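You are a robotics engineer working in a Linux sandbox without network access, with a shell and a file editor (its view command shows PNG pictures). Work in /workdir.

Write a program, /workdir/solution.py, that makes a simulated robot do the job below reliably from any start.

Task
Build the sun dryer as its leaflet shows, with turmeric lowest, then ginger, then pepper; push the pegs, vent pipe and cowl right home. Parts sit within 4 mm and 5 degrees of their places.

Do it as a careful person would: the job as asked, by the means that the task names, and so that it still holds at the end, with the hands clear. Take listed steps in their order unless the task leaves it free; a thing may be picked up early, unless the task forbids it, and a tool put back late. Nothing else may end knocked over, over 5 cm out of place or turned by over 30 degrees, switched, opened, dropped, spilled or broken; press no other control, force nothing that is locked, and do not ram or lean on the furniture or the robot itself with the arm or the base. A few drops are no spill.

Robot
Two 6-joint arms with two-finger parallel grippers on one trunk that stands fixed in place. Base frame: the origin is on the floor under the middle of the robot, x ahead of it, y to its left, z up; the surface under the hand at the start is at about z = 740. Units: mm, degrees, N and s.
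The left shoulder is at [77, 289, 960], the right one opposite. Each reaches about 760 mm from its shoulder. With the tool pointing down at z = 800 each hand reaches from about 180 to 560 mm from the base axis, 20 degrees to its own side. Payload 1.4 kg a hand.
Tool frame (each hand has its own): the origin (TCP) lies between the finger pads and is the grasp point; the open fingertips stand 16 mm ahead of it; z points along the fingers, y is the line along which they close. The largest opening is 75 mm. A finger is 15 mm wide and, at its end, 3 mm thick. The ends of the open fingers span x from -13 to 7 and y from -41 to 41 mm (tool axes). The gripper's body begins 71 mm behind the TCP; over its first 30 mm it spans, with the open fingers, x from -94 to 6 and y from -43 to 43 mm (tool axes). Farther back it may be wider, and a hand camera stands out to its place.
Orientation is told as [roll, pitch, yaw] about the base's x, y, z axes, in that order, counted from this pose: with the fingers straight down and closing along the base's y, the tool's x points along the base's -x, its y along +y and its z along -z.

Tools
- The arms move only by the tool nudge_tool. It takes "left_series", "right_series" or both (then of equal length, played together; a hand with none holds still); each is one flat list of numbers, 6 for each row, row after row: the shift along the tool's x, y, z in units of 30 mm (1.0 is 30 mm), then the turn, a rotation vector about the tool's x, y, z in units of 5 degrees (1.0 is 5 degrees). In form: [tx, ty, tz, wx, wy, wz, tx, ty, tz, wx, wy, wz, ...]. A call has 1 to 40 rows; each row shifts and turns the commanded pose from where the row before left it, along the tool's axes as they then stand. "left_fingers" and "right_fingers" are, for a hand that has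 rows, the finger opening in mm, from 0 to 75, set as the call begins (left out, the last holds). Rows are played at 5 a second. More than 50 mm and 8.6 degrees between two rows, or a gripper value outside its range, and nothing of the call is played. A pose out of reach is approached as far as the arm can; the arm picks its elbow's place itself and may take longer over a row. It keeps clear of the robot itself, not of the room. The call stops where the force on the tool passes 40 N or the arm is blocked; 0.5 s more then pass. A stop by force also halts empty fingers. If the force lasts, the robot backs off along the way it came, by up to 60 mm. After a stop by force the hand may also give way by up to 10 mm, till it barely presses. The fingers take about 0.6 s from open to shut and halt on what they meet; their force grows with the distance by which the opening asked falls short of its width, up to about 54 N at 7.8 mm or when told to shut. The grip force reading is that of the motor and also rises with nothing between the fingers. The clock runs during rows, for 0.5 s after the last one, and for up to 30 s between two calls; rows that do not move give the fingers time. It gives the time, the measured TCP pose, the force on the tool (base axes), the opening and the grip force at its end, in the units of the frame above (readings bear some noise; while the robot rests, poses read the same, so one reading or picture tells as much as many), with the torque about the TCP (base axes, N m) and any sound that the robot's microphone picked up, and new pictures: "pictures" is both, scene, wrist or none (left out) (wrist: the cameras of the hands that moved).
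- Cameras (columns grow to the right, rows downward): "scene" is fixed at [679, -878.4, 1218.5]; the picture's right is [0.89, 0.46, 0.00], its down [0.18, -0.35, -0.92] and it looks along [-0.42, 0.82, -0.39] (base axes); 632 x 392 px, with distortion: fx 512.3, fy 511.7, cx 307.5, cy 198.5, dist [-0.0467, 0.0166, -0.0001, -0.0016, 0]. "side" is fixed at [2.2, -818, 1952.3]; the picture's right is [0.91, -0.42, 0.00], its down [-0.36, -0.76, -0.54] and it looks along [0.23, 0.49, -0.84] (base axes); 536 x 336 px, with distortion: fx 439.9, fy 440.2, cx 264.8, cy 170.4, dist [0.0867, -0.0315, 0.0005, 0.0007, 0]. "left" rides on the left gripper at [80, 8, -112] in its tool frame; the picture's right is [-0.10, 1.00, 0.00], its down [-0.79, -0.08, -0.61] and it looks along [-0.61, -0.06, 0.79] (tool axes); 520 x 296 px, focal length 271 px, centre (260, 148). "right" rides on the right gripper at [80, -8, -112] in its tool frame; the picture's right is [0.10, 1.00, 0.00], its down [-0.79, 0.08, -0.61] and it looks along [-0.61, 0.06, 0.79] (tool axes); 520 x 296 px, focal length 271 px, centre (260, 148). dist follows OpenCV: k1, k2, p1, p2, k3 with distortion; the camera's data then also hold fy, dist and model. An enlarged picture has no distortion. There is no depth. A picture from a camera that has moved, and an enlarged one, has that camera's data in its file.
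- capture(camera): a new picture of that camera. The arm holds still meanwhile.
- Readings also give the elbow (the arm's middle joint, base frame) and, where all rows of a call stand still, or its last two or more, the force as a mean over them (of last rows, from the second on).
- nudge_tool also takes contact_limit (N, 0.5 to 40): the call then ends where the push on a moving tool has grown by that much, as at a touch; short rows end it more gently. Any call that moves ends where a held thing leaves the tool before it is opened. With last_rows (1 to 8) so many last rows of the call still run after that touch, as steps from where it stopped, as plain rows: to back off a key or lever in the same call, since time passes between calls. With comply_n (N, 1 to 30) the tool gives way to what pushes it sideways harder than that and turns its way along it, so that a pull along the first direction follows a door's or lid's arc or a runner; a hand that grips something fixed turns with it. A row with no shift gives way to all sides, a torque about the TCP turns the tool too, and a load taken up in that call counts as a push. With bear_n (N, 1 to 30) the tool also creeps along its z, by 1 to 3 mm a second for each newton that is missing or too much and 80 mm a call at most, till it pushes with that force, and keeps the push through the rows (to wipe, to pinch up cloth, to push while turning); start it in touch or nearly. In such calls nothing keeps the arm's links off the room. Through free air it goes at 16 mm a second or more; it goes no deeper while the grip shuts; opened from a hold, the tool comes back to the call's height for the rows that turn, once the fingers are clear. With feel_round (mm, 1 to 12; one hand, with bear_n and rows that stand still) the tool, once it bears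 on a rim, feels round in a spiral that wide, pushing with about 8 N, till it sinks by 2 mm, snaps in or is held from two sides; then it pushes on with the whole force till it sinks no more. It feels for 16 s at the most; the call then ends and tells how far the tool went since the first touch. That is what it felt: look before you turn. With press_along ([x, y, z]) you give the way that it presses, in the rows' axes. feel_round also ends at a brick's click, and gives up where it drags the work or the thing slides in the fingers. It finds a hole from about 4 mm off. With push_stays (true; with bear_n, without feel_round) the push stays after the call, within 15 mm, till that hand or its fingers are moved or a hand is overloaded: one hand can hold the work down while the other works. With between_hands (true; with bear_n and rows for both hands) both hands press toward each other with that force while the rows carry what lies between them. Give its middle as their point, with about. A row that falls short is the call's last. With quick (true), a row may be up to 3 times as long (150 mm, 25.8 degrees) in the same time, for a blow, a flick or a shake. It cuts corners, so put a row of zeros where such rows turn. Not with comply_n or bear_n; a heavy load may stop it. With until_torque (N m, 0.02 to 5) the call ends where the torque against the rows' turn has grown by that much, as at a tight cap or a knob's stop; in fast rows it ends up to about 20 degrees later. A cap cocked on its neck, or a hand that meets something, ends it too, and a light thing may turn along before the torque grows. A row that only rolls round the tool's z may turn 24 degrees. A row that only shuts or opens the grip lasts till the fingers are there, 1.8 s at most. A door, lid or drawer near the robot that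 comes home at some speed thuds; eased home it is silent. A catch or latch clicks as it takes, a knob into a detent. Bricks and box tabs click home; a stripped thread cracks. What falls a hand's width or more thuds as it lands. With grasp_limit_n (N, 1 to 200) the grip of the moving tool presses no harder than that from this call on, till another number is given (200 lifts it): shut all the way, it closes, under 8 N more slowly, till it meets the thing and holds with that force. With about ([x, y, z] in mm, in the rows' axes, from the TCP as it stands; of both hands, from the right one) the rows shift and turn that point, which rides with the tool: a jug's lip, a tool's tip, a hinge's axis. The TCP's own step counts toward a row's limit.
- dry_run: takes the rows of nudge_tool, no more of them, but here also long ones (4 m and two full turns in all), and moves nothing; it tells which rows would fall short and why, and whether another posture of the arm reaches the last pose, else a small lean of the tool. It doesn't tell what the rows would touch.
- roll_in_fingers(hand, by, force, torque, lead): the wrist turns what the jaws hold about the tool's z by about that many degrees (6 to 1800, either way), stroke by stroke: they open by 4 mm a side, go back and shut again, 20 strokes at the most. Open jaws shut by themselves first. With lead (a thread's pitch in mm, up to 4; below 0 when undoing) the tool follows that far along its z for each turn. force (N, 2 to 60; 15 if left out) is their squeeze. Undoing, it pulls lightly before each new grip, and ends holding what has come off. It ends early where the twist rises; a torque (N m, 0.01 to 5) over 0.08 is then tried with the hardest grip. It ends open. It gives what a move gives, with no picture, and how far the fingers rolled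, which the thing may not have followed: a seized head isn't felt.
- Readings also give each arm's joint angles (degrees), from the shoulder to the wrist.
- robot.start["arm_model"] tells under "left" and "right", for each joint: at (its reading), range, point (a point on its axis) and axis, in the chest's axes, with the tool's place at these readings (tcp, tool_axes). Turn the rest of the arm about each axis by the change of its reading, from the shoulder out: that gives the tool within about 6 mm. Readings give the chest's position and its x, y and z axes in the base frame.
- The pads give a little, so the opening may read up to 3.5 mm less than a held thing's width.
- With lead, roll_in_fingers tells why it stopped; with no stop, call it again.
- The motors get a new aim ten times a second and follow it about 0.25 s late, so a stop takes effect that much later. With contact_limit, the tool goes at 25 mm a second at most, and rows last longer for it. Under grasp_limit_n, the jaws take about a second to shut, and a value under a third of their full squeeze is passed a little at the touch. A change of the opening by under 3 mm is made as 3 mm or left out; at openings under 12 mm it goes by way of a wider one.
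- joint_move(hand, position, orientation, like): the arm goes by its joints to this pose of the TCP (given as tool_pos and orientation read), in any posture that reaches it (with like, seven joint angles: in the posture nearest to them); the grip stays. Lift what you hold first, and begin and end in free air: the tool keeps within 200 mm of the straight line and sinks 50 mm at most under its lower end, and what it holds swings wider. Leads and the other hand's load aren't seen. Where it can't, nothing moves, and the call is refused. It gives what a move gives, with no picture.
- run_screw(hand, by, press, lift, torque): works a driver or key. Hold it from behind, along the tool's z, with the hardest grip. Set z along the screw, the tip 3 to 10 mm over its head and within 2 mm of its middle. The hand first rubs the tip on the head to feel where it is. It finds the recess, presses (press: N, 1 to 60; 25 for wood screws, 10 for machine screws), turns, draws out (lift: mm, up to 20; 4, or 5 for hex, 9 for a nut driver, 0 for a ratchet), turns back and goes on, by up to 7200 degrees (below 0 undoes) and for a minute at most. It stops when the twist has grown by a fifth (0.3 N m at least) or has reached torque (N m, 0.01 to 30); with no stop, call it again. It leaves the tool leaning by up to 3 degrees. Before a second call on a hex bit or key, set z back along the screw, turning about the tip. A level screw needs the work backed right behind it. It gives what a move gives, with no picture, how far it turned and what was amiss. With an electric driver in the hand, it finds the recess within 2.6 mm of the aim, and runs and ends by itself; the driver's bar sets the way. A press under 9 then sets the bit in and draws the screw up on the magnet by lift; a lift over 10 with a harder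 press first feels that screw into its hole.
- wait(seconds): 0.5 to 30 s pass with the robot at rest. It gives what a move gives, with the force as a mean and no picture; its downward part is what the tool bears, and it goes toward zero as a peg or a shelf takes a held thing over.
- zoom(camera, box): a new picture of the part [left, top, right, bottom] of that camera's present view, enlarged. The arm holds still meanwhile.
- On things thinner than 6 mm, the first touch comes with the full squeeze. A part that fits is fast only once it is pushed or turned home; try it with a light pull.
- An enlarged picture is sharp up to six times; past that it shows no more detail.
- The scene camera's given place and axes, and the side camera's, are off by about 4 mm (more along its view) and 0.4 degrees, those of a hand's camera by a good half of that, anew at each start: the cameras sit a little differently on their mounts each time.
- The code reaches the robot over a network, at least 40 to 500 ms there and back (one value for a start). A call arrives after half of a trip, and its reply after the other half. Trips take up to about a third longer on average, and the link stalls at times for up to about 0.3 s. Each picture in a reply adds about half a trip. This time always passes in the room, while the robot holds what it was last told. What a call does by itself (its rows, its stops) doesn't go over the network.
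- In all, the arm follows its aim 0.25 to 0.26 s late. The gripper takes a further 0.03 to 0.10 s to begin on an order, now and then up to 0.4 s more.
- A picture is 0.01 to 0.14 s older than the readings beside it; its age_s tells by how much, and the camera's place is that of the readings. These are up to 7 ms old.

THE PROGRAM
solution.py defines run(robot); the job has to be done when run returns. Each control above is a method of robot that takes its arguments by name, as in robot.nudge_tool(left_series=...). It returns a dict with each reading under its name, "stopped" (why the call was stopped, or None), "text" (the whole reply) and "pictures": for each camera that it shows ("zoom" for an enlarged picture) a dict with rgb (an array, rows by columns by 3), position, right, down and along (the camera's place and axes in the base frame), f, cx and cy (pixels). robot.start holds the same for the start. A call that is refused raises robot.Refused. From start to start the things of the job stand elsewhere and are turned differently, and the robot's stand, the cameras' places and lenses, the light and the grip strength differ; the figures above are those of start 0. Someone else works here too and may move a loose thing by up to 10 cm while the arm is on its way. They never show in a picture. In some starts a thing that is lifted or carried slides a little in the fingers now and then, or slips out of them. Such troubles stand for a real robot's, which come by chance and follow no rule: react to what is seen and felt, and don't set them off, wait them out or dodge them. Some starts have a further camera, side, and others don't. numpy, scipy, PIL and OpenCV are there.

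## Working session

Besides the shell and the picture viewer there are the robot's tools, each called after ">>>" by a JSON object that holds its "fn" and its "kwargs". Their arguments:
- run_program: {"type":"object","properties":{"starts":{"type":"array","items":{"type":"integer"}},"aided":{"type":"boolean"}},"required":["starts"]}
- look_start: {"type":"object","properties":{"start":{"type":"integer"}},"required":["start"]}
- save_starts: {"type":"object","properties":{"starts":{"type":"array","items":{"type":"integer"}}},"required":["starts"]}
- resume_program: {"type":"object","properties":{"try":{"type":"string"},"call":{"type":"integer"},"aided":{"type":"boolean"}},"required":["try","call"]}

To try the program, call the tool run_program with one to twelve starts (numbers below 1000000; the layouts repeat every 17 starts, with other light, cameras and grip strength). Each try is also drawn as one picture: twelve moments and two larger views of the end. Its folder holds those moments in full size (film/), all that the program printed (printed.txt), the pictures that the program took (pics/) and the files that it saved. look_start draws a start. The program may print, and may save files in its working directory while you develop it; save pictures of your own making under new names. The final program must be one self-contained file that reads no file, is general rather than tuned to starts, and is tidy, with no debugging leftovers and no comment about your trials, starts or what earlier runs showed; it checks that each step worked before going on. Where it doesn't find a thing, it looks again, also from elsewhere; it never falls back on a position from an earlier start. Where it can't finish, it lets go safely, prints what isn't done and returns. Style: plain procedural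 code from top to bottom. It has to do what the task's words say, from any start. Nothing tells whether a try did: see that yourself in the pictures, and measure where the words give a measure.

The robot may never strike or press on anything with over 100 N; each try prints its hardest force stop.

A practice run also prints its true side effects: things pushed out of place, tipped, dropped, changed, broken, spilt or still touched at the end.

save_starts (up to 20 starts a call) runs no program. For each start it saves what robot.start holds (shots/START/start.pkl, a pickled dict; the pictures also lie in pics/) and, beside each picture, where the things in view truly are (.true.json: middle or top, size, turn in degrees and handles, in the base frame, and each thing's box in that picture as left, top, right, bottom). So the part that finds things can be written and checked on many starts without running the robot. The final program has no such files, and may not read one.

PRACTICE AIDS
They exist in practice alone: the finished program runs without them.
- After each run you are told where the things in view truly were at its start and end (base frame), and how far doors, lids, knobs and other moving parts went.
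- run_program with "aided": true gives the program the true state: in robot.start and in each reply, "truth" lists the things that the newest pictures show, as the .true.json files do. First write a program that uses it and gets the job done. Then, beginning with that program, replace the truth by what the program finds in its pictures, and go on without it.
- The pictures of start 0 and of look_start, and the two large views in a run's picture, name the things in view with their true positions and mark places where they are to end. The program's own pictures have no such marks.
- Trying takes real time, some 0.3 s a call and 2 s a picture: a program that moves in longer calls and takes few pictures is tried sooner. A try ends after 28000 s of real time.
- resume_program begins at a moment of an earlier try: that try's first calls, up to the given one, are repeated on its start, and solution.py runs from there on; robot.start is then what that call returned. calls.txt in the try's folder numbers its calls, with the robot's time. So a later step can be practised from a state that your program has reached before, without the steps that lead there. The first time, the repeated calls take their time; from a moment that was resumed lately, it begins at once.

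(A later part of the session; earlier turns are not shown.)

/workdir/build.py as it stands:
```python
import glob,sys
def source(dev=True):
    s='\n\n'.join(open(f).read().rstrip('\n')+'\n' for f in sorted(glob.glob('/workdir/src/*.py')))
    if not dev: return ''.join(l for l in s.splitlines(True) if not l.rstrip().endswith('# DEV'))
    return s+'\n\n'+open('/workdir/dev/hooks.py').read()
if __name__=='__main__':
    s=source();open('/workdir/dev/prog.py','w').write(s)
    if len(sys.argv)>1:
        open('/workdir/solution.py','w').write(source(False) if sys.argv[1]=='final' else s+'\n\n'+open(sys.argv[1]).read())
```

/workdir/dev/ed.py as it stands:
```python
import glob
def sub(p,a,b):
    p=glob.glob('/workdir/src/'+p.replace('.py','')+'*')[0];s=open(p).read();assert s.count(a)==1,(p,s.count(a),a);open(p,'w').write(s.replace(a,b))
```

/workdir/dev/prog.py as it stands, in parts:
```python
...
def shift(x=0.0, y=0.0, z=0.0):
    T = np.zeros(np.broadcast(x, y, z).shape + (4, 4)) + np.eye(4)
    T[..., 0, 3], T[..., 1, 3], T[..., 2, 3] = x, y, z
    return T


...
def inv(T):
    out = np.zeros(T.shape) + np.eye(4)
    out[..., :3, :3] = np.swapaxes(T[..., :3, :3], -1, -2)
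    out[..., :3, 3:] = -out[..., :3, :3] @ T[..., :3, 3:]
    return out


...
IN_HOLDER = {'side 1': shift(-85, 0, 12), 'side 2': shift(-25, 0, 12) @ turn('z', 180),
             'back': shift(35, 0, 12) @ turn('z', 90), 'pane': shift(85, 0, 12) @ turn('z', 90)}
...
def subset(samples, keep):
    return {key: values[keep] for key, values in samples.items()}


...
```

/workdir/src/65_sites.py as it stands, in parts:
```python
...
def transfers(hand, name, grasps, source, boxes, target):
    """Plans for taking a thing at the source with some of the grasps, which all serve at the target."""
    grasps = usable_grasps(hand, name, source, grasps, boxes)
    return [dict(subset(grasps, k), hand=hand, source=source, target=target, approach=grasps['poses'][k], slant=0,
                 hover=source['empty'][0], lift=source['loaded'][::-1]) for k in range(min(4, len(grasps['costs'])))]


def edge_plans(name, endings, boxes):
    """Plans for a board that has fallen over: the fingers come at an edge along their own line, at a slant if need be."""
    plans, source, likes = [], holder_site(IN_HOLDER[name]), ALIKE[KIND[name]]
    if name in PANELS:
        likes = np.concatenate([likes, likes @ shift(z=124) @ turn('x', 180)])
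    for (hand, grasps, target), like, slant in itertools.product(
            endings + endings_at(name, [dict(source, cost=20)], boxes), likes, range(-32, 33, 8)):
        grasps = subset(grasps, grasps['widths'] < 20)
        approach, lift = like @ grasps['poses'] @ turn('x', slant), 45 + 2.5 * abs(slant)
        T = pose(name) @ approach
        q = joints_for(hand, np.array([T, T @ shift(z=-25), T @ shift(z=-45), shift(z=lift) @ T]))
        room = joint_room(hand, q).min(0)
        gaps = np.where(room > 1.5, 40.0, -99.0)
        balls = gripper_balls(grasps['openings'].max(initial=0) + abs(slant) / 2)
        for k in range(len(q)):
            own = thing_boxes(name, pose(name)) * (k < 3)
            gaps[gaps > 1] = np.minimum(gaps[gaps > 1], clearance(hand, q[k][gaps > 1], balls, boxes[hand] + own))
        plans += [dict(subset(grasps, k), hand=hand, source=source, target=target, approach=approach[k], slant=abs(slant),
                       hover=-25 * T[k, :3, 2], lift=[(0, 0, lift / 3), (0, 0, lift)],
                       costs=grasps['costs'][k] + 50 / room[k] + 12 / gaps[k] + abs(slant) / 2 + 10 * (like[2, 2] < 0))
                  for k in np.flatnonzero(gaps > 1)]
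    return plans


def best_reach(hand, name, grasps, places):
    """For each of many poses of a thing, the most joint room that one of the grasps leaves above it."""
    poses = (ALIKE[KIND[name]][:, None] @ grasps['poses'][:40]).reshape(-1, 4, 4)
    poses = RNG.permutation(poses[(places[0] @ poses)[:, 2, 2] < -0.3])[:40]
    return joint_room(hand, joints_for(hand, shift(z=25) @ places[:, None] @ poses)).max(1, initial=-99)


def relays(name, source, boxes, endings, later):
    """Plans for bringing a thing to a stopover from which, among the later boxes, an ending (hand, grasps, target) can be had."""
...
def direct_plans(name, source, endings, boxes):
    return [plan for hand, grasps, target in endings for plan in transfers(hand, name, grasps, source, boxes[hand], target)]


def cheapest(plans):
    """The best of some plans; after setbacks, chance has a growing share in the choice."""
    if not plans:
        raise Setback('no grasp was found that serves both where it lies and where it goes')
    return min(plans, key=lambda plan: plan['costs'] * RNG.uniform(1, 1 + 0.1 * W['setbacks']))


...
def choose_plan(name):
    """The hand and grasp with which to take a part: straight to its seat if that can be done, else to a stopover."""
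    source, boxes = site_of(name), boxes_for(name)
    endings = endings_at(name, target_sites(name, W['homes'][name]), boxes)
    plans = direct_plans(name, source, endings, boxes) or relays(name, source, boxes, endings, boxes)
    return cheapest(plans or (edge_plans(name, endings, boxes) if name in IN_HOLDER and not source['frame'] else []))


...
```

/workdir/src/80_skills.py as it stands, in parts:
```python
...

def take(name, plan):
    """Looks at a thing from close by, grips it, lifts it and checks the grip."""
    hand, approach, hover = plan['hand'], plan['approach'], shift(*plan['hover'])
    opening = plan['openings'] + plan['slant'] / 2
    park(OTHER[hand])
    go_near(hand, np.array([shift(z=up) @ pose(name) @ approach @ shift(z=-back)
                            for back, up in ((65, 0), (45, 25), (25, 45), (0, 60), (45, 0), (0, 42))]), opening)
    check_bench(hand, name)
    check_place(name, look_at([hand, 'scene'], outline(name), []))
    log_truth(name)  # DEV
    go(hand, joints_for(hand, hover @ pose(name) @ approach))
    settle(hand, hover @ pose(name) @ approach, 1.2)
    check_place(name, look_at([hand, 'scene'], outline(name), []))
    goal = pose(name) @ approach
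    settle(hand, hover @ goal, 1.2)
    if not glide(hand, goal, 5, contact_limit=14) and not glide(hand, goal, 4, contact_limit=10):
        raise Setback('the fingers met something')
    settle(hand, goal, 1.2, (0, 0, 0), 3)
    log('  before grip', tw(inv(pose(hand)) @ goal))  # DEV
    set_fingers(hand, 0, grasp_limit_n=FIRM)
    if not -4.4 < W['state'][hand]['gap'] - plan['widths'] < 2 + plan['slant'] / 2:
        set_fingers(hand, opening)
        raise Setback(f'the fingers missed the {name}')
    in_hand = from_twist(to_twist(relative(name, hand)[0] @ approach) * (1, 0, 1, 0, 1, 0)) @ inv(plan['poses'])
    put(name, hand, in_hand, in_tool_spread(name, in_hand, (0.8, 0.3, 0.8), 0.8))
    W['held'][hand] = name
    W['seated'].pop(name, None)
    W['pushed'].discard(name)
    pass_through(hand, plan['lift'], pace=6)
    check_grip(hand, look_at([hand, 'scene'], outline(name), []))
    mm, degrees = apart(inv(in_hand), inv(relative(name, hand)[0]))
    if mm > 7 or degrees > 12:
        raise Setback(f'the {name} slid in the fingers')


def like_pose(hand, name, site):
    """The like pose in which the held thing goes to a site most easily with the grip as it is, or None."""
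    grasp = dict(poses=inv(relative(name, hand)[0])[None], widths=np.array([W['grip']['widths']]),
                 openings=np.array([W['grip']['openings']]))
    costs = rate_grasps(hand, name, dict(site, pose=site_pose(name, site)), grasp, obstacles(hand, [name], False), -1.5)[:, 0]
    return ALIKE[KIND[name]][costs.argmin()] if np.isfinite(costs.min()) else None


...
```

```bash
cd /workdir/dev; python3 - <<'E'
from ed import sub
import re
s=open('../src/65_sites.py').read()
a=s.index('def edge_plans');b=s.index('def best_reach')
s=s[:a]+s[b:]
open('../src/65_sites.py','w').write(s)
sub('65_sites',"""    return [dict(subset(grasps, k), hand=hand, source=source, target=target, approach=grasps['poses'][k], slant=0,
                 hover=source['empty'][0], lift=source['loaded'][::-1]) for k in range(min(4, len(grasps['costs'])))]""",
"""    return [dict(subset(grasps, k), hand=hand, source=source, target=target) for k in range(min(4, len(grasps['costs'])))]""")
sub('65_sites',"""    plans = direct_plans(name, source, endings, boxes) or relays(name, source, boxes, endings, boxes)
    return cheapest(plans or (edge_plans(name, endings, boxes) if name in IN_HOLDER and not source['frame'] else []))""",
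"""    return cheapest(direct_plans(name, source, endings, boxes) or relays(name, source, boxes, endings, boxes))""")
sub('80_skills',"""    hand, approach, hover = plan['hand'], plan['approach'], shift(*plan['hover'])
    opening = plan['openings'] + plan['slant'] / 2
""","""    hand, grasp, opening, hover = plan['hand'], plan['poses'], plan['openings'], shift(*plan['source']['empty'][0])
""")
s=open('../src/80_skills.py').read()
a=s.index('def take');b=s.index('def like_pose')
t=s[a:b].replace('approach','grasp').replace(" < 2 + plan['slant'] / 2:"," < 2:").replace("inv(plan['poses'])","inv(grasp)").replace("plan['lift']","plan['source']['loaded'][::-1]")
open('../src/80_skills.py','w').write(s[:a]+t+s[b:]);print(t)
E
cd ..; grep -n "slant\|approach\|'lift'\|'hover'" src/*; cat src/50_finding.py
```

```text
def take(name, plan):
    """Looks at a thing from close by, grips it, lifts it and checks the grip."""
    hand, grasp, opening, hover = plan['hand'], plan['poses'], plan['openings'], shift(*plan['source']['empty'][0])
    park(OTHER[hand])
    go_near(hand, np.array([shift(z=up) @ pose(name) @ grasp @ shift(z=-back)
                            for back, up in ((65, 0), (45, 25), (25, 45), (0, 60), (45, 0), (0, 42))]), opening)
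    check_bench(hand, name)
    check_place(name, look_at([hand, 'scene'], outline(name), []))
    log_truth(name)  # DEV
    go(hand, joints_for(hand, hover @ pose(name) @ grasp))
    settle(hand, hover @ pose(name) @ grasp, 1.2)
    check_place(name, look_at([hand, 'scene'], outline(name), []))
    goal = pose(name) @ grasp
    settle(hand, hover @ goal, 1.2)
    if not glide(hand, goal, 5, contact_limit=14) and not glide(hand, goal, 4, contact_limit=10):
        raise Setback('the fingers met something')
    settle(hand, goal, 1.2, (0, 0, 0), 3)
    log('  before grip', tw(inv(pose(hand)) @ goal))  # DEV
    set_fingers(hand, 0, grasp_limit_n=FIRM)
    if not -4.4 < W['state'][hand]['gap'] - plan['widths'] < 2:
        set_fingers(hand, opening)
        raise Setback(f'the fingers missed the {name}')
    in_hand = from_twist(to_twist(relative(name, hand)[0] @ grasp) * (1, 0, 1, 0, 1, 0)) @ inv(grasp)
    put(name, hand, in_hand, in_tool_spread(name, in_hand, (0.8, 0.3, 0.8), 0.8))
    W['held'][hand] = name
    W['seated'].pop(name, None)
    W['pushed'].discard(name)
    pass_through(hand, plan['source']['loaded'][::-1], pace=6)
    check_grip(hand, look_at([hand, 'scene'], outline(name), []))
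    mm, degrees = apart(inv(in_hand), inv(relative(name, hand)[0]))
    if mm > 7 or degrees > 12:
        raise Setback(f'the {name} slid in the fingers')



# ---------------------------------------------------------------- finding things on the bench

MAP_CORNER, MAP_SIZE = np.array([130.0, -660.0]), np.array([690, 1320])  # the part of the bench that is searched
POOR_MATCH, FAIR_MATCH, SURE_MATCH = 0.35, 0.55, 0.72
# How materials look against the bare bench (lightness, red over blue, red over green, roughness), and the spread.
SHADES = {'table': ((-0.03, 0, 0, 0.03), (0.2, 0.06, 0.04, 0.25)), 'paper': ((0, 0.05, 0.04, 0), (0.35, 0.08, 0.05, 1)),
          'slate': ((-0.62, -0.04, 0.01, 0), (0.25, 0.06, 0.04, 1)), 'black': ((-1, 0, 0.02, 0), (0.35, 0.09, 0.05, 1)),
          'pine': ((-0.25, 0.36, 0.15, 0), (0.55, 0.12, 0.05, 1)), 'teak': ((-0.55, 0.56, 0.31, 0), (0.45, 0.18, 0.08, 1)),
          'peg': ((-0.62, 0.18, 0.18, 0), (0.3, 0.12, 0.09, 1)), 'metal': ((-0.1, -0.01, 0.01, 0.22), (0.45, 0.06, 0.04, 0.1))}
NO_CLUE = 0.2  # the likeness that speaks neither for nor against a thing
FLIPS = np.concatenate([turn(axis, [90, 180, 270]) for axis in 'xyz'])
SPICES = {'turmeric': (-0.38, 0.45, 0.27), 'ginger': (-0.26, 0.2, 0.07), 'pepper': (-0.64, 0.02, 0)}


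def revisit(picture):
    """Puts the arms' states back to what they were for a picture."""
    for hand in HANDS:
        set_state(hand, picture['state'][hand])


def open_pixels(picture, leave_out):
    """Where a picture shows the map's part of the bench and nothing that is known, and those points of the bench."""
    revisit(picture)
    scene, small = stage(picture['camera'], leave_out), np.array(picture['size']) // 4
    rays = rays_through(picture, (np.indices(small).T.reshape(-1, 2) + 0.5) * picture['size'] / small - 0.5)
    eye = inv(scene['to_camera'])
    points = rays * ((eye[2, 3] - TABLE) / np.maximum(-rays @ eye[2, :3], 1e-3))[:, None]
    hidden = np.isfinite(cast(scene['solids'], rays, 0, False)[0]) | behind_balls(points, scene['balls'])
    shown = cv2.erode((~hidden & (rays @ eye[2, :3] < -0.1)).reshape(small[::-1]).astype(np.uint8), np.ones((3, 3)))
    return shown > 0, apply(eye, points).reshape(*small[::-1], 3)


def shades(picture, shown, points):
    """Each pixel's colour against that of the bare bench, whose shading is fitted as a smooth surface."""
    colours = layer(picture, 'log') @ np.array([[0.33, 1, 1], [0.34, 0, -1], [0.33, -1, 0]], np.float32)
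    small = cv2.resize(colours, shown.shape[::-1], interpolation=cv2.INTER_AREA)
    u, v = np.meshgrid(np.linspace(-1, 1, shown.shape[1]), np.linspace(-1, 1, shown.shape[0]))
    terms = np.dstack([np.ones_like(u), u, v, u * u, u * v, v * v])
    bench = shown & (np.abs(points[..., 0] - 410) < 220) & (np.abs(points[..., 1]) < 560)
    if bench.sum() < 100:
        return None
    values, basis = small[bench], terms[bench]
    pale = values[values[:, 0] - values[:, 1] >= np.median(values[:, 0] - values[:, 1])]
    fit = np.outer(np.eye(6)[0], np.median(pale, 0))
    for _ in range(4):
        weights = np.exp(-0.5 * (((values - basis @ fit) / (0.12, 0.04, 0.03)) ** 2).sum(1))
        fit = np.linalg.solve((basis.T * weights) @ basis + np.diag([1e-6] + [3] * 5), (basis.T * weights) @ values)
    colours -= cv2.resize((terms @ fit).astype(np.float32), picture['size'])
    light = colours[..., 0]
    roughness = np.sqrt(np.maximum(cv2.blur(light ** 2, (7, 7)) - cv2.blur(light, (7, 7)) ** 2, 0))
    return np.dstack([colours, np.minimum(roughness, 0.3)])


def likeness(colours, material):
    mean, deviation = np.array(SHADES[material], np.float32)
    return np.exp(-0.5 * np.square((colours - mean) / deviation) @ np.ones(4, np.float32))


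def bench_views(pictures, leave_out=()):
    """For each picture, how much its pixels look like each material, where it counts, and its camera's matrix."""
    views = []
    for picture in pictures:
        shown, points = open_pixels(picture, leave_out)
        if picture.get('shades') is None:
            picture['shades'] = shades(picture, shown, points)
        if picture['shades'] is not None:
            K = np.array([[picture['f'], 0, picture['cx'] - 0.5], [0, picture['f'], picture['cy'] - 0.5], [0, 0, 1]])
            views.append(dict(shades=picture['shades'], matrix=K @ inv(pose(picture['eye']))[:3],
                              shown=cv2.resize(shown.astype(np.float32), picture['size'])))
    return views


def material_map(views, material, height, cell, unseen=0.1):
    """How much each cell of the bench's map looks like a material at a height, from 0 to 1, in the views that show it."""
    rows, columns = (MAP_SIZE // cell).tolist()
    cells = np.array([[0, cell, MAP_CORNER[0]], [cell, 0, MAP_CORNER[1]], [0, 0, TABLE + height], [0, 0, 1]])
    total = np.zeros((rows, columns, 2), np.float32) + np.float32((0.5 * unseen, 0.5))
    for view in views:
        if material not in view:
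            view[material] = np.dstack([likeness(view['shades'], material) * view['shown'], view['shown']])
        total += cv2.warpPerspective(view[material], view['matrix'] @ cells, (columns, rows),
                                     flags=cv2.INTER_LINEAR | cv2.WARP_INVERSE_MAP)
    return total[..., 0] / total[..., 1]


def stencils(model, rest, cell):
    """What a resting thing shows from above, with the bench around it: for each material, a mask for each height."""
    side = 3 * (2 * int((np.linalg.norm(apply(rest, model['corners'])[:, :2], axis=1).max() + 12) / cell) + 3)
    points = (np.indices((side, side)).reshape(2, -1).T - (side - 1) / 2) * cell / 3
    depth, material, _ = cast([(model, shift(z=5000) @ turn('x', 180) @ rest)],
                              np.column_stack([points * (1, -1) / 5000, np.ones(len(points))]))
    bare = np.isinf(depth)
    level = np.round((5000 - np.minimum(depth, 5000)) / (4 * cell)) * 4 * cell
    away = cv2.distanceTransform(bare.reshape(side, side).astype(np.uint8), cv2.DIST_L2, 3).ravel() * cell / 3
    areas = {name: (away > 2) & (away < 12) if name == 'table' else material == MATERIALS.index(name) for name in SHADES}
    return {name: {height: np.float32((area & (level == height)).reshape(side // 3, 3, -1, 3).sum((1, 3)) / area.sum())
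                   for height in np.unique(level[area])} for name, area in areas.items() if area.sum() > 0.02 * (~bare).sum()}


def candidates(views, kind, rest, count):
    """The poses on the bench where the views' colours best suit a thing, with their scores."""
    model = MODELS[kind]
    cell, step = (6, 6) if model['radius'] > 100 else (3, 6) if model['radius'] > 50 else (2, 15)
    layers = [[(material_map(views, material, height, cell), mask) for height, mask in masks.items()]
              for material, masks in stencils(model, rest, cell).items()]
    side, best, yaws = len(layers[0][0][1]), np.zeros(MAP_SIZE // cell), np.zeros(MAP_SIZE // cell)
    for yaw in range(0, (1, 360, 180)[model['turns']] if abs(rest[2, 2]) > 0.99 else 360, step):
        spin = cv2.getRotationMatrix2D(((side - 1) / 2,) * 2, yaw, 1)
        shares = [sum(cv2.filter2D(image, -1, cv2.warpAffine(mask, spin, (side, side))) for image, mask in parts) for parts in layers]
        score = np.prod(shares, 0)
        yaws[score > best] = yaw
        best = np.maximum(best, score)
    found = []
    for _ in range(count):
        at = np.unravel_index(best.argmax(), best.shape)
        found.append((shift(*(MAP_CORNER + cell * np.array(at)), TABLE) @ turn('z', yaws[at]) @ rest, best[at] ** (1 / len(layers))))
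        cv2.circle(best, (int(at[1]), int(at[0])), int(12 / cell) + 3, 0, -1)
    return found


def study_stored(pictures, name):
    """Fits a thing to earlier pictures in turn. Gives its mean match, counted down where few of them show it."""
    matches = []
    for picture in pictures:
        revisit(picture)
        matches += [fit['match'] for fit in study(picture, [name])]
    return np.sum(sorted(matches)[-3:]) / (min(len(matches), 3) + 0.25)


def by_sight(pictures, name):
    """The pictures that show a thing, those with the most of it first; and how much of its edges they show."""
    worths = []
    for picture in pictures:
        revisit(picture)
        samples = edge_samples(picture, model_of(name), relative(name, picture['eye'])[0], stage(picture['camera'], [name]), 100)
        worths.append(samples['weight'].sum())
    return [pictures[k] for k in np.argsort(worths)[::-1] if worths[k] > 4], sum(worths)


def resting_places(pictures, name):
    """Poses on the bench where a thing may rest, the likeliest first, each with its covariance."""
    views, model, places = bench_views(pictures), model_of(name), []
    for T, _ in sorted([found for rest in REST_POSES[KIND[name]] for found in candidates(views, KIND[name], rest, 14)],
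                       key=lambda found: -found[1])[:20]:
        flipped = model['turns'] == 2 and T[:3, 0] @ pose(name)[:3, 0] < 0
        places.append([(like, level_spread(name, like, 3 + model['radius'] / 12, 6))
                       for like in lookalikes(name, T @ turn('z', 180 * flipped))])
    return places


def colour_clue(picture, material):
    """How much each pixel speaks for a material and not for a known thing, and how far away the known things are."""
    revisit(picture)
    scene, small = stage(picture['camera']), np.array(picture['size']) // 2
    rays = rays_through(picture, (np.indices(small).T.reshape(-1, 2) + 0.5) * picture['size'] / small - 0.5)
    depth, known, _ = cast(scene['solids'], rays)
    depth = np.where(behind_balls(rays * 2000, scene['balls']), 0, np.minimum(depth, 2000))
    depth, known = [cv2.resize(np.float32(values.reshape(small[::-1])), picture['size'], interpolation=cv2.INTER_NEAREST)
                    for values in (depth, known)]
    rival = np.max([likeness(picture['shades'], other) * cv2.dilate(np.uint8(known == MATERIALS.index(other)), np.ones((5, 5)))
                    for other in SHADES if other != 'table'], 0)
    odds = np.log((likeness(picture['shades'], material) + 0.08) / (np.maximum(rival, NO_CLUE) + 0.08))
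    return dict(picture=picture, to_camera=scene['to_camera'], odds=odds, depth=cv2.erode(depth, np.ones((3, 3))))


def skin(model, count):
    """Points spread evenly over those faces of a model that are of its main material, from its middle; and their normals."""
    grid, views = (np.arange(3000)[:, None] * (0.7549, 0.5698) % 1 * 2 - 1) * model['radius'], []
    rays = np.column_stack([grid / 5000, np.ones(len(grid))])
    for view in np.concatenate([turn('x', [0, 90, 180, 270]), turn('y', [90, 270])]):
        depth, material, normal = cast([(model, shift(z=5000) @ view @ shift(*-model['middle']))], rays)
        points = rays * np.minimum(depth, 1e4)[:, None] - (0, 0, 5000)
        views.append(np.column_stack([points @ view[:3, :3], normal @ view[:3, :3], material]))
    found = np.stack(views, 1).reshape(-1, 7)
    return np.hsplit(found[found[:, 6] == model['materials'][0]][:count, :6], 2)


def coverage(clues, poses, points, normals, mm):
    """For each pose of a skin, how much it covers of what speaks for it, with the clues blurred by some mm."""
    total = np.minimum(apply(poses, points)[..., 2].min(1) - TABLE, 0) / 30
    for clue in clues:
        T = clue['to_camera'] @ poses
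        seen, blur = apply(T, points), 0.5 + mm * clue['picture']['f'] / max(np.median(T[:, 2, 3]), 150)
        facing = -((normals @ np.swapaxes(T[:, :3, :3], 1, 2)) * seen).sum(2) / np.linalg.norm(seen, axis=2)
        values = sample(np.dstack([cv2.GaussianBlur(clue['odds'], (0, 0), blur), clue['depth']]), project(clue['picture'], seen))
        total += (values[..., 0] * np.maximum(facing, 0) * (seen[..., 2] < values[..., 1] + 3)).mean(1)
    return total


def fallen_places(pictures, name, last):
    """Poses of any kind, about the last one known, that cover a thing's colour in the pictures; each with its covariance."""
    model, count, found = model_of(name), 3000, []
    middle, (points, normals) = apply(last, model['middle'])[0], skin(model, 160)
    clues = [colour_clue(picture, model['solids'][0][0]) for picture in pictures[:18] if picture.get('shades') is not None]
    for lean in (0.15, 0.5, 0.5, 2, 2, 2, 2):
        poses = from_twist(np.column_stack([middle + RNG.normal(0, 35 + 20 * lean, (count, 3)), RNG.normal(0, lean, (count, 3))]))
        poses[:, :3, :3] = poses[:, :3, :3] @ last[:3, :3]
        heights = RNG.random(count) ** 2 * max(apply(last, model['corners'])[:, 2].min() - TABLE, 35)
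        poses[:, 2, 3] += TABLE + heights - apply(poses, points)[..., 2].min(1)
        for mm in np.geomspace(25, 1.5, 18):
            scores = coverage(clues, poses, points, normals, mm / 5)
            best = poses[np.argsort(-scores)[:40]]
            steps = RNG.normal(0, mm, (400, 6)) * np.repeat([0.8, 1.4 / model['radius']], 3) * RNG.random((400, 1))
            parents = np.concatenate([best[(40 * RNG.random(400 - 10 * len(FLIPS)) ** 2).astype(int)], *[best[0] @ FLIPS] * 10])
            poses = np.concatenate([best, parents @ from_twist(steps)])
        upside_down = name in PANELS and poses[0, 2, 2] < 0
        found.append((scores.max(), poses[0] @ turn('x', 180 * upside_down) @ shift(*-model['middle'])))
        log('   fallen', lean, scores.max(), tw(poses[0]))  # DEV
    for _, T in sorted(found, key=lambda place: -place[0])[:3]:
        yield [(like, without_spin(name, spread(3, 200 / model['radius']))) for like in lookalikes(name, T)]


def find(name, pictures, guesses=()):
    """Searches stored pictures for a thing: at guessed poses, at rest on the bench or, if it was lost, in any pose.

    Tells whether it was found."""
    lost = name in W['nodes']
    if not lost:
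        put(name, None, np.eye(4), np.eye(6))
    now, before, results = dict(state=dict(W['state'])), (W['x'], W['P'], W['nodes'][name]), []
    places = resting_places(pictures, name)
    places[0] += [(T, without_spin(name, spread(1.5, 1.2))) for T in [*guesses, *[pose(name)] * lost]]
    for likes in itertools.chain(places, fallen_places(pictures, name, pose(name)) if lost else ()):
        for T, cov in likes:
            W['x'], W['P'] = before[0].copy(), before[1].copy()
            put(name, None, T, cov)
            shown, worth = by_sight(pictures, name)
            match = study_stored(shown[:4], name)
            results.append((match + 0.1 * np.log(worth + 1), match, W['x'], W['P'], W['nodes'][name], shown[4:]))
            log('   candidate', name, tw(pose(name)), match, worth)  # DEV
        W['x'], W['P'], W['nodes'][name] = before
        if max(result[1] for result in results) > SURE_MATCH:
            break
    results = [result for result in results if result[1] > GOOD_MATCH]
    if results:
        _, _, W['x'], W['P'], W['nodes'][name], others = max(results, key=lambda result: result[0])
        study_stored(others, name)
        W['things'].append(name)
    elif not lost:
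        del W['nodes'][name]
    revisit(now)
    return bool(results)


def contents_colour(pictures, name):
    """The mean colour inside a tray, and how far it can be trusted, from 0 to 1."""
    inside, colours = np.array([(x, y, 5.0) for x in range(-45, 46, 6) for y in range(-27, 28, 6)]), [np.zeros(4)]
    for picture in [picture for picture in pictures if picture.get('shades') is not None]:
        revisit(picture)
        scene, points = stage(picture['camera'], [name]), apply(relative(name, picture['eye'])[0], inside)
        uv = project(picture, points)
        shown = within(picture, uv, 2) & (points[:, 2] > 20) & in_sight(points, scene['solids'], scene['balls'])
        colours += list(sample(picture['shades'], uv[None])[0, shown])
    return np.mean(colours, 0)[:3], min((len(colours) - 1) / len(inside), 1)


def name_trays(pictures):
    """Shares out the names of the trays that aren't built in yet by the colours of their contents."""
    now, names = dict(state=dict(W['state'])), [name for name in TRAYS if name not in W['seated']]
    colours = {name: contents_colour(pictures, name) for name in names if name in W['things']}
    revisit(now)
    log('   trays', colours)  # DEV
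    renamed = min((dict(zip(names, order)) for order in itertools.permutations(names)), key=lambda renamed: sum(
        trust * np.square((colour - SPICES[renamed[name]]) * (1, 2, 3)).sum() for name, (colour, trust) in colours.items()))
    W['nodes'] = {renamed.get(name, name): node for name, node in W['nodes'].items()}
    W['things'] = [renamed.get(name, name) for name in W['things']]


def note_bench(pictures):
    """Notes the outline of the bare bench, and boxes around what stands on it and is no part of the job."""
    now, views = dict(state=dict(W['state'])), bench_views(pictures)
    revisit(now)
    bare = cv2.erode(np.uint8(material_map(views, 'table', 0, 3) > 0.6), np.ones((5, 5)))
    corners = cv2.convexHull(cv2.findNonZero(bare))
    W['bench'] = ConvexHull(MAP_CORNER + 3 * corners[:, 0, ::-1]).equations
    strange, W['unseen'] = cv2.erode(cv2.fillConvexPoly(np.zeros_like(bare), corners, 1), np.ones((21, 21)), borderValue=0), []
    for low, high in ((0, 35), (45, 120)):
        strange = cv2.morphologyEx(strange & (material_map(views, 'table', low, 3, 1.0) < 0.45), cv2.MORPH_OPEN, np.ones((4, 4)))
        for column, row, columns, rows, _ in cv2.connectedComponentsWithStats(strange)[2][1:]:
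            (x0, y0), (x1, y1) = MAP_CORNER + 3 * np.array([(row - 1, column - 1), (row + rows, column + columns)])
            W['unseen'].append((x0, x1, y0, y1, 0, TABLE + high, 0))
```

```bash
cd /workdir; python3 build.py dev/empty.py; cat dev/empty.py; cat dev/sum.sh; python3 -c "import ast;ast.parse(open('solution.py').read())"
```

```text
#!/bin/bash
# usage: sum.sh runprefix
for d in /workdir/runs/$1_*; do echo "== $(basename $d) L$(( ${d##*start} % 17 )): $(tr '\n' '|' < $d/printed.txt | cut -c1-200)"; grep -E 'SETBACK|VERDICT|SEEK|DROPPED' $d/log.txt -n | cut -c1-170; done
```

>>> {"fn": "run_program", "kwargs": {"starts": [247,272,300,301,302,303,304,305], "aided": true}}

```text
start 247: the program ran to its end; ended at 1070 s after 728 calls; force stops 0; side effects: none; picture: runs/051_start247/film.png
truly, at the start (base frame, mm): slate dryer base middle [396.0, -150.0, 760.0], turned -87.0 degrees; dryer side middle [479.0, -348.0, 832.0], turned -92.0 degrees; dryer side middle [478.0, -398.0, 832.0], turned 88.0 degrees; black back panel middle [476.0, -463.0, 814.0], turned -2.0 degrees; turmeric tray middle [236.0, 67.0, 749.0], turned -98.0 degrees; ginger tray middle [375.0, 67.0, 749.0], turned -81.0 degrees; pepper tray middle [475.0, 318.0, 749.0], turned -84.0 degrees; framed front pane middle [474.0, -513.0, 814.0], turned -2.0 degrees; glazed dryer roof middle [293.0, -449.0, 754.0], turned 87.0 degrees; roof peg middle [267.0, -105.0, 747.0], turned -77.0 degrees; roof peg middle [262.0, -203.0, 747.0], turned 15.0 degrees; black vent pipe middle [515.0, 35.0, 754.0], turned 88.0 degrees; vent cowl middle [410.0, 193.0, 754.0], turned -112.0 degrees; panel holder middle [477.0, -428.0, 756.0], turned -92.0 degrees
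truly, at the end (base frame, mm): slate dryer base middle [396.0, -150.0, 760.0], turned -87.0 degrees; dryer side middle [401.0, -225.0, 840.0], turned 93.0 degrees; dryer side middle [393.0, -75.0, 840.0], turned -87.0 degrees; black back panel middle [454.0, -147.0, 822.0], turned 93.0 degrees; turmeric tray middle [397.0, -150.0, 799.0], turned 93.0 degrees; ginger tray middle [396.0, -151.0, 831.0], turned -87.0 degrees; pepper tray middle [397.0, -151.0, 863.0], turned 93.0 degrees; framed front pane middle [339.0, -154.0, 822.0], turned 93.0 degrees; glazed dryer roof middle [397.0, -150.0, 899.0], turned -87.0 degrees; roof peg middle [401.0, -234.0, 904.0], turned 94.0 degrees; roof peg middle [392.0, -67.0, 904.0], turned -86.0 degrees; black vent pipe middle [397.0, -150.0, 926.0], turned 138.0 degrees; vent cowl middle [397.0, -150.0, 958.0], turned 176.0 degrees; press spindle middle [445.0, 495.0, 785.0], turned -90.0 degrees; brass column middle [445.0, 555.0, 792.0], turned -90.0 degrees; brass column middle [445.0, 615.0, 792.0], turned -90.0 degrees
The dryer is built.
setbacks 1 cpu 62

start 272: the program ran to its end; ended at 884 s after 628 calls; force stops 0; side effects: none; picture: runs/051_start272/film.png
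truly, at the start (base frame, mm): slate dryer base middle [401.0, -89.0, 760.0], turned -98.0 degrees; dryer side middle [540.0, -285.0, 832.0], turned -101.0 degrees; dryer side middle [530.0, -334.0, 832.0], turned 79.0 degrees; black back panel middle [518.0, -398.0, 814.0], turned -11.0 degrees; turmeric tray middle [212.0, 137.0, 749.0], turned -102.0 degrees; ginger tray middle [360.0, 134.0, 749.0], turned -81.0 degrees; pepper tray middle [348.0, 360.0, 749.0], turned -43.0 degrees; framed front pane middle [509.0, -447.0, 814.0], turned -11.0 degrees; glazed dryer roof middle [281.0, -374.0, 754.0], turned -64.0 degrees; roof peg middle [216.0, -66.0, 747.0], turned 131.0 degrees; roof peg middle [183.0, -1.0, 747.0], turned -157.0 degrees; black vent pipe middle [563.0, 43.0, 754.0], turned -92.0 degrees; vent cowl middle [476.0, 101.0, 754.0], turned -147.0 degrees; panel holder middle [525.0, -363.0, 756.0], turned -101.0 degrees
truly, at the end (base frame, mm): slate dryer base middle [401.0, -89.0, 760.0], turned -97.0 degrees; dryer side middle [411.0, -15.0, 840.0], turned -97.0 degrees; dryer side middle [391.0, -164.0, 840.0], turned 83.0 degrees; black back panel middle [459.0, -96.0, 822.0], turned 83.0 degrees; turmeric tray middle [401.0, -90.0, 799.0], turned 83.0 degrees; ginger tray middle [401.0, -90.0, 831.0], turned -97.0 degrees; pepper tray middle [401.0, -89.0, 863.0], turned -97.0 degrees; framed front pane middle [343.0, -81.0, 822.0], turned 83.0 degrees; glazed dryer roof middle [402.0, -90.0, 899.0], turned -97.0 degrees; roof peg middle [411.0, -7.0, 904.0], turned -97.0 degrees; roof peg middle [390.0, -173.0, 904.0], turned 83.0 degrees; black vent pipe middle [402.0, -90.0, 926.0], turned 73.0 degrees; vent cowl middle [402.0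, -90.0, 958.0], turned -125.0 degrees; press spindle middle [445.0, 545.0, 785.0], turned -90.0 degrees; red handwheel middle [260.0, 525.0, 748.0], turned -90.0 degrees; brass column middle [445.0, 605.0, 792.0], turned -90.0 degrees
The dryer is built.
setbacks 0 cpu 54

start 300: the program ran to its end; ended at 1114 s after 745 calls; force stops 0; side effects: none; picture: runs/051_start300/film.png
truly, at the start (base frame, mm): slate dryer base middle [445.0, -155.0, 760.0], turned -90.0 degrees; dryer side middle [506.0, -362.0, 832.0], turned -92.0 degrees; dryer side middle [504.0, -412.0, 832.0], turned 88.0 degrees; black back panel middle [502.0, -477.0, 814.0], turned -2.0 degrees; turmeric tray middle [279.0, -44.0, 749.0], turned 93.0 degrees; ginger tray middle [412.0, 96.0, 749.0], turned -100.0 degrees; pepper tray middle [259.0, 172.0, 749.0], turned 64.0 degrees; framed front pane middle [500.0, -527.0, 814.0], turned -2.0 degrees; glazed dryer roof middle [317.0, -437.0, 754.0], turned -89.0 degrees; roof peg middle [323.0, -261.0, 747.0], turned -83.0 degrees; roof peg middle [251.0, -279.0, 747.0], turned -105.0 degrees; black vent pipe middle [582.0, -106.0, 754.0], turned 130.0 degrees; vent cowl middle [595.0, 46.0, 754.0], turned -98.0 degrees; panel holder middle [503.0, -442.0, 756.0], turned -92.0 degrees; red handwheel middle [310.0, 425.0, 748.0], turned -90.0 degrees
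truly, at the end (base frame, mm): slate dryer base middle [446.0, -155.0, 760.0], turned -90.0 degrees; dryer side middle [446.0, -80.0, 840.0], turned -91.0 degrees; dryer side middle [445.0, -230.0, 840.0], turned 90.0 degrees; black back panel middle [503.0, -155.0, 822.0], turned 90.0 degrees; turmeric tray middle [446.0, -155.0, 799.0], turned 90.0 degrees; ginger tray middle [446.0, -155.0, 831.0], turned -90.0 degrees; pepper tray middle [446.0, -155.0, 863.0], turned 90.0 degrees; framed front pane middle [387.0, -155.0, 822.0], turned 90.0 degrees; glazed dryer roof middle [447.0, -154.0, 899.0], turned -90.0 degrees; roof peg middle [446.0, -72.0, 904.0], turned -90.0 degrees; roof peg middle [445.0, -238.0, 904.0], turned 90.0 degrees; black vent pipe middle [447.0, -154.0, 926.0], turned 138.0 degrees; vent cowl middle [447.0, -154.0, 958.0], turned -114.0 degrees; wing nut middle [315.0, 515.0, 749.0], turned -120.0 degrees; press spindle middle [495.0, 445.0, 785.0], turned -90.0 degrees; red handwheel middle [310.0, 425.0, 748.0], turned -90.0 degrees
The dryer is built.
setbacks 1 cpu 57

start 301: the program ran to its end; ended at 1496 s after 845 calls; force stops 0; side effects: none; picture: runs/051_start301/film.png
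truly, at the start (base frame, mm): slate dryer base middle [421.0, -115.0, 760.0], turned -19.0 degrees; dryer side middle [521.0, -330.0, 832.0], turned -63.0 degrees; dryer side middle [543.0, -375.0, 832.0], turned 117.0 degrees; black back panel middle [573.0, -433.0, 814.0], turned 27.0 degrees; turmeric tray middle [201.0, 42.0, 749.0], turned -100.0 degrees; ginger tray middle [396.0, 99.0, 749.0], turned -83.0 degrees; pepper tray middle [225.0, 275.0, 749.0], turned 131.0 degrees; framed front pane middle [595.0, -477.0, 814.0], turned 27.0 degrees; glazed dryer roof middle [305.0, -396.0, 754.0], turned -103.0 degrees; roof peg middle [226.0, -73.0, 747.0], turned 132.0 degrees; roof peg middle [206.0, -151.0, 747.0], turned -110.0 degrees; black vent pipe middle [512.0, 140.0, 754.0], turned 126.0 degrees; vent cowl middle [574.0, 249.0, 754.0], turned 100.0 degrees; panel holder middle [557.0, -401.0, 756.0], turned -63.0 degrees
truly, at the end (base frame, mm): slate dryer base middle [421.0, -115.0, 760.0], turned -19.0 degrees; dryer side middle [492.0, -139.0, 840.0], turned 161.0 degrees; dryer side middle [350.0, -91.0, 840.0], turned -19.0 degrees; black back panel middle [403.0, -170.0, 822.0], turned -19.0 degrees; turmeric tray middle [421.0, -115.0, 799.0], turned -19.0 degrees; ginger tray middle [420.0, -114.0, 831.0], turned -19.0 degrees; pepper tray middle [420.0, -115.0, 863.0], turned 161.0 degrees; framed front pane middle [440.0, -60.0, 822.0], turned -19.0 degrees; glazed dryer roof middle [421.0, -114.0, 899.0], turned -19.0 degrees; roof peg middle [500.0, -141.0, 904.0], turned 162.0 degrees; roof peg middle [342.0, -88.0, 904.0], turned -19.0 degrees; black vent pipe middle [421.0, -114.0, 926.0], turned 101.0 degrees; vent cowl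 middle [421.0, -114.0, 958.0], turned 51.0 degrees; press spindle middle [445.0, 495.0, 785.0], turned -90.0 degrees; red handwheel middle [260.0, 475.0, 748.0], turned -90.0 degrees; brass column middle [445.0, 555.0, 792.0], turned -90.0 degrees
The dryer is built.
setbacks 1 cpu 66

start 302: the program ran to its end; ended at 1340 s after 882 calls; force stops 0; side effects: none; picture: runs/051_start302/film.png
truly, at the start (base frame, mm): slate dryer base middle [480.0, -173.0, 760.0], turned -84.0 degrees; dryer side middle [575.0, -391.0, 832.0], turned -84.0 degrees; dryer side middle [580.0, -441.0, 832.0], turned 96.0 degrees; black back panel middle [587.0, -506.0, 814.0], turned 6.0 degrees; turmeric tray middle [281.0, 64.0, 749.0], turned -27.0 degrees; ginger tray middle [457.0, 67.0, 749.0], turned -92.0 degrees; pepper tray middle [391.0, 298.0, 749.0], turned -106.0 degrees; framed front pane middle [592.0, -556.0, 814.0], turned 6.0 degrees; glazed dryer roof middle [386.0, -447.0, 754.0], turned -80.0 degrees; roof peg middle [273.0, -159.0, 747.0], turned -80.0 degrees; roof peg middle [272.0, -264.0, 747.0], turned -123.0 degrees; black vent pipe middle [565.0, 11.0, 754.0], turned -173.0 degrees; vent cowl middle [548.0, 217.0, 754.0], turned -33.0 degrees; red handwheel middle [310.0, 425.0, 748.0], turned -90.0 degrees; wing nut middle [315.0, 515.0, 749.0], turned -120.0 degrees; press beam middle [400.0, 495.0, 750.0], turned -90.0 degrees
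truly, at the end (base frame, mm): slate dryer base middle [480.0, -173.0, 760.0], turned -84.0 degrees; dryer side middle [489.0, -248.0, 840.0], turned 96.0 degrees; dryer side middle [473.0, -98.0, 840.0], turned -84.0 degrees; black back panel middle [538.0, -168.0, 822.0], turned 96.0 degrees; turmeric tray middle [480.0, -174.0, 799.0], turned -84.0 degrees; ginger tray middle [481.0, -173.0, 831.0], turned -84.0 degrees; pepper tray middle [480.0, -174.0, 863.0], turned 96.0 degrees; framed front pane middle [423.0, -180.0, 822.0], turned 96.0 degrees; glazed dryer roof middle [481.0, -173.0, 899.0], turned -84.0 degrees; roof peg middle [472.0, -91.0, 904.0], turned -84.0 degrees; roof peg middle [489.0, -256.0, 904.0], turned 96.0 degrees; black vent pipe middle [481.0, -173.0, 926.0], turned 127.0 degrees; vent cowl middle [481.0, -173.0, 958.0], turned -27.0 degrees; red handwheel middle [310.0, 425.0, 748.0], turned -90.0 degrees; wing nut middle [315.0, 515.0, 749.0], turned -120.0 degrees; press beam middle [400.0, 495.0, 750.0], turned -90.0 degrees
The dryer is built.
setbacks 2 cpu 69

start 303: the program ran to its end; ended at 1142 s after 723 calls; force stops 0; side effects: none; picture: runs/051_start303/film.png
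truly, at the start (base frame, mm): slate dryer base middle [430.0, 8.0, 760.0], turned -93.0 degrees; dryer side middle [487.0, -222.0, 832.0], turned -86.0 degrees; dryer side middle [491.0, -272.0, 832.0], turned 94.0 degrees; black back panel middle [495.0, -336.0, 814.0], turned 4.0 degrees; turmeric tray middle [286.0, 291.0, 749.0], turned -88.0 degrees; ginger tray middle [451.0, 243.0, 749.0], turned -94.0 degrees; pepper tray middle [345.0, 448.0, 749.0], turned -11.0 degrees; framed front pane middle [498.0, -386.0, 814.0], turned 4.0 degrees; glazed dryer roof middle [304.0, -255.0, 754.0], turned -95.0 degrees; roof peg middle [274.0, 53.0, 747.0], turned 73.0 degrees; roof peg middle [233.0, -51.0, 747.0], turned -144.0 degrees; black vent pipe middle [580.0, 81.0, 754.0], turned -124.0 degrees; vent cowl middle [568.0, 331.0, 754.0], turned 169.0 degrees; panel holder middle [493.0, -302.0, 756.0], turned -86.0 degrees; red handwheel middle [310.0, 625.0, 748.0], turned -90.0 degrees; sun dryer leaflet middle [737.0, 163.0, 873.0], turned -86.0 degrees
truly, at the end (base frame, mm): slate dryer base middle [430.0, 8.0, 760.0], turned -93.0 degrees; dryer side middle [435.0, 83.0, 840.0], turned -93.0 degrees; dryer side middle [427.0, -67.0, 840.0], turned 87.0 degrees; black back panel middle [488.0, 5.0, 822.0], turned 87.0 degrees; turmeric tray middle [431.0, 7.0, 799.0], turned 87.0 degrees; ginger tray middle [430.0, 9.0, 831.0], turned -93.0 degrees; pepper tray middle [431.0, 8.0, 863.0], turned -93.0 degrees; framed front pane middle [372.0, 11.0, 822.0], turned 87.0 degrees; glazed dryer roof middle [431.0, 8.0, 899.0], turned -93.0 degrees; roof peg middle [435.0, 91.0, 904.0], turned -93.0 degrees; roof peg middle [426.0, -76.0, 904.0],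 turned 87.0 degrees; black vent pipe middle [431.0, 8.0, 926.0], turned -139.0 degrees; vent cowl middle [431.0, 8.0, 958.0], turned 136.0 degrees; red handwheel middle [310.0, 625.0, 748.0], turned -90.0 degrees; press spindle middle [495.0, 645.0, 785.0], turned -90.0 degrees; press beam middle [400.0, 695.0, 750.0], turned -90.0 degrees
The dryer is built.
setbacks 1 cpu 59

start 304: the program ran to its end; ended at 1440 s after 830 calls; force stops 0; side effects: none; picture: runs/051_start304/film.png
truly, at the start (base frame, mm): slate dryer base middle [489.0, 2.0, 760.0], turned 91.0 degrees; dryer side middle [491.0, -190.0, 832.0], turned -81.0 degrees; dryer side middle [499.0, -240.0, 832.0], turned 99.0 degrees; black back panel middle [509.0, -304.0, 814.0], turned 9.0 degrees; turmeric tray middle [263.0, 376.0, 749.0], turned -96.0 degrees; ginger tray middle [389.0, 282.0, 749.0], turned -92.0 degrees; pepper tray middle [458.0, 486.0, 749.0], turned -31.0 degrees; framed front pane middle [517.0, -353.0, 814.0], turned 9.0 degrees; glazed dryer roof middle [312.0, -285.0, 754.0], turned -95.0 degrees; roof peg middle [291.0, -30.0, 747.0], turned 170.0 degrees; roof peg middle [283.0, 96.0, 747.0], turned -169.0 degrees; black vent pipe middle [511.0, 269.0, 754.0], turned -151.0 degrees; vent cowl middle [496.0, 346.0, 754.0], turned -120.0 degrees; panel holder middle [504.0, -269.0, 756.0], turned -81.0 degrees; sun dryer leaflet middle [717.0, 213.0, 873.0], turned -92.0 degrees; red handwheel middle [310.0, 625.0, 748.0], turned -90.0 degrees
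truly, at the end (base frame, mm): slate dryer base middle [490.0, 2.0, 760.0], turned 91.0 degrees; dryer side middle [492.0, -73.0, 840.0], turned 91.0 degrees; dryer side middle [488.0, 77.0, 840.0], turned -89.0 degrees; black back panel middle [548.0, 3.0, 822.0], turned 91.0 degrees; turmeric tray middle [490.0, 2.0, 799.0], turned 92.0 degrees; ginger tray middle [491.0, 3.0, 831.0], turned 91.0 degrees; pepper tray middle [489.0, 3.0, 863.0], turned -89.0 degrees; framed front pane middle [432.0, 0.0, 822.0], turned 91.0 degrees; glazed dryer roof middle [491.0, 1.0, 899.0], turned -89.0 degrees; roof peg middle [492.0, -82.0, 904.0], turned 92.0 degrees; roof peg middle [488.0, 85.0, 904.0], turned -88.0 degrees; black vent pipe middle [491.0, 1.0, 926.0], turned 61.0 degrees; vent cowl middle [491.0, 1.0, 958.0], turned 166.0 degrees; red handwheel middle [310.0, 625.0, 748.0], turned -90.0 degrees; press spindle middle [495.0, 645.0, 785.0], turned -90.0 degrees
The dryer is built.
setbacks 2 cpu 69

start 305: the program ran to its end; ended at 1565 s after 978 calls; force stops 0; side effects: none; picture: runs/051_start305/film.png
truly, at the start (base frame, mm): slate dryer base middle [398.0, -25.0, 760.0], turned -86.0 degrees; dryer side middle [613.0, -235.0, 832.0], turned -121.0 degrees; dryer side middle [587.0, -277.0, 832.0], turned 59.0 degrees; black back panel middle [553.0, -333.0, 814.0], turned -31.0 degrees; turmeric tray middle [257.0, 357.0, 749.0], turned 179.0 degrees; ginger tray middle [278.0, 203.0, 749.0], turned -110.0 degrees; pepper tray middle [484.0, 405.0, 749.0], turned 175.0 degrees; framed front pane middle [527.0, -375.0, 814.0], turned -31.0 degrees; glazed dryer roof middle [309.0, -331.0, 754.0], turned 87.0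 degrees; roof peg middle [220.0, -18.0, 747.0], turned -6.0 degrees; roof peg middle [167.0, -204.0, 747.0], turned 87.0 degrees; black vent pipe middle [534.0, 82.0, 754.0], turned 60.0 degrees; vent cowl middle [508.0, 258.0, 754.0], turned -141.0 degrees; sun dryer leaflet middle [690.0, 101.0, 873.0], turned -91.0 degrees; panel holder middle [572.0, -303.0, 756.0], turned -121.0 degrees; red handwheel middle [260.0, 575.0, 748.0], turned -90.0 degrees
truly, at the end (base frame, mm): slate dryer base middle [398.0, -25.0, 760.0], turned -86.0 degrees; dryer side middle [403.0, -100.0, 840.0], turned 94.0 degrees; dryer side middle [392.0, 50.0, 840.0], turned -86.0 degrees; black back panel middle [455.0, -21.0, 822.0], turned 94.0 degrees; turmeric tray middle [397.0, -24.0, 799.0], turned -86.0 degrees; ginger tray middle [398.0, -24.0, 831.0], turned 94.0 degrees; pepper tray middle [398.0, -26.0, 863.0], turned 94.0 degrees; framed front pane middle [340.0, -29.0, 822.0], turned 94.0 degrees; glazed dryer roof middle [398.0, -25.0, 899.0], turned 94.0 degrees; roof peg middle [392.0, 59.0, 904.0], turned -87.0 degrees; roof peg middle [404.0, -108.0, 904.0], turned 94.0 degrees; black vent pipe middle [398.0, -25.0, 926.0], turned -117.0 degrees; vent cowl middle [398.0, -25.0, 958.0], turned -152.0 degrees; press spindle middle [445.0, 595.0, 785.0], turned -90.0 degrees; red handwheel middle [260.0, 575.0, 748.0], turned -90.0 degrees; brass column middle [445.0, 655.0, 792.0], turned -90.0 degrees
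The dryer is built.
setbacks 3 cpu 99
```

```bash
cd /workdir; dev/sum.sh 051 | cut -c1-200
```

```text
== 051_start247 L9: The dryer is built.|setbacks 1 cpu 62|
1942:SETBACK peg 2 the peg 2 was not where it had been seen 
2111:  SEEK peg 2 [([266.0, -54.0, 747.0], -75.0, 0, [740.0, 754.0]), ([392.0, -67.0, 904.0], -87.0, 0, [897.0, 911.0])]
2838:VERDICT side 1:0.7 side 2:1.1 back:0.2 turmeric:0.9 ginger:1.0 pepper:1.3 pane:1.1 roof:0.9 peg 1:1.0 peg 2:1.8 pipe:0.8 cowl:0.8
== 051_start272 L0: The dryer is built.|setbacks 0 cpu 54|
2540:VERDICT side 1:0.4 side 2:0.6 back:0.7 turmeric:0.9 ginger:0.8 pepper:0.3 pane:0.9 roof:1.1 peg 1:1.0 peg 2:2.1 pipe:1.1 cowl:1.0
== 051_start300 L11: The dryer is built.|setbacks 1 cpu 57|
1536:SETBACK pane the pane slipped out of the fingers 
1648:  SEEK pane [([502.0, -526.0, 814.0], -2.0, 0, [752.0, 876.0])]
2883:VERDICT side 1:0.8 side 2:0.9 back:1.3 turmeric:0.2 ginger:0.3 pepper:0.4 pane:1.4 roof:1.0 peg 1:1.4 peg 2:1.2 pipe:0.9 cowl:0.9
== 051_start301 L12: The dryer is built.|setbacks 1 cpu 66|
1566:SETBACK pepper with this grip, the place for the pepper is out of reach 
1586:  SETBACK aside something holds the arm up
1602:  SETBACK aside with this grip, the place for the pepper is out of reach
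1750:  SEEK pepper [([289.0, 121.0, 749.0], 52.0, 0, [740.0, 758.0])]
3184:VERDICT side 1:0.4 side 2:0.2 back:0.9 turmeric:0.2 ginger:1.5 pepper:0.8 pane:0.5 roof:1.4 peg 1:1.6 peg 2:1.1 pipe:1.4 cowl:1.5
== 051_start302 L13: The dryer is built.|setbacks 2 cpu 69|
576:SETBACK side 1 something holds the arm up 
1579:SETBACK ginger the ginger slipped out of the fingers 
1713:  SEEK ginger [([455.0, 66.0, 749.0], -92.0, 0, [740.0, 758.0])]
3324:VERDICT side 1:0.6 side 2:1.0 back:1.4 turmeric:1.0 ginger:0.7 pepper:1.0 pane:0.7 roof:0.4 peg 1:1.3 peg 2:0.6 pipe:0.4 cowl:0.4
== 051_start303 L14: The dryer is built.|setbacks 1 cpu 59|
866:SETBACK turmeric the arm was stopped on its way 
1011:  SEEK turmeric [([288.0, 282.0, 749.0], -101.0, 0, [740.0, 758.0])]
2872:VERDICT side 1:0.2 side 2:1.6 back:0.6 turmeric:1.4 ginger:0.9 pepper:0.9 pane:0.7 roof:0.8 peg 1:0.8 peg 2:2.2 pipe:0.8 cowl:0.8
== 051_start304 L15: The dryer is built.|setbacks 2 cpu 69|
1088:SETBACK ginger the ginger was not where it had been seen 
1225:  SEEK ginger [([351.0, 370.0, 749.0], -84.0, 0, [740.0, 758.0])]
2459:SETBACK peg 2 the pipe was not where it had been seen 
2637:  SEEK peg 2 [([491.0, -81.0, 904.0], 91.0, 90, [897.0, 911.0]), ([541.0, 264.0, 747.0], 29.0, 90, [740.0, 754.0])]
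3366:VERDICT side 1:0.3 side 2:0.3 back:0.5 turmeric:0.1 ginger:1.4 pepper:1.3 pane:0.7 roof:1.6 peg 1:1.9 peg 2:0.5 pipe:1.6 cowl:1.7
== 051_start305 L16: The dryer is built.|setbacks 3 cpu 99|
689:SETBACK side 1 the arm was stopped on its way 
784:  SEEK side 1 [([620.0, -238.0, 832.0], -121.0, 0, [752.0, 912.0]), ([587.0, -277.0, 832.0], 59.0, 0, [752.0, 912.0])]
948:SETBACK side 1 the side 1 slid in the fingers 
2266:SETBACK ginger the ginger was not where it had been seen 
2404:  SEEK ginger [([205.0, 201.0, 749.0], -98.0, 0, [740.0, 758.0])]
4004:VERDICT side 1:0.2 side 2:1.1 back:1.0 turmeric:1.5 ginger:1.1 pepper:0.9 pane:0.2 roof:0.3 peg 1:2.2 peg 2:0.7 pipe:0.3 cowl:0.4
```

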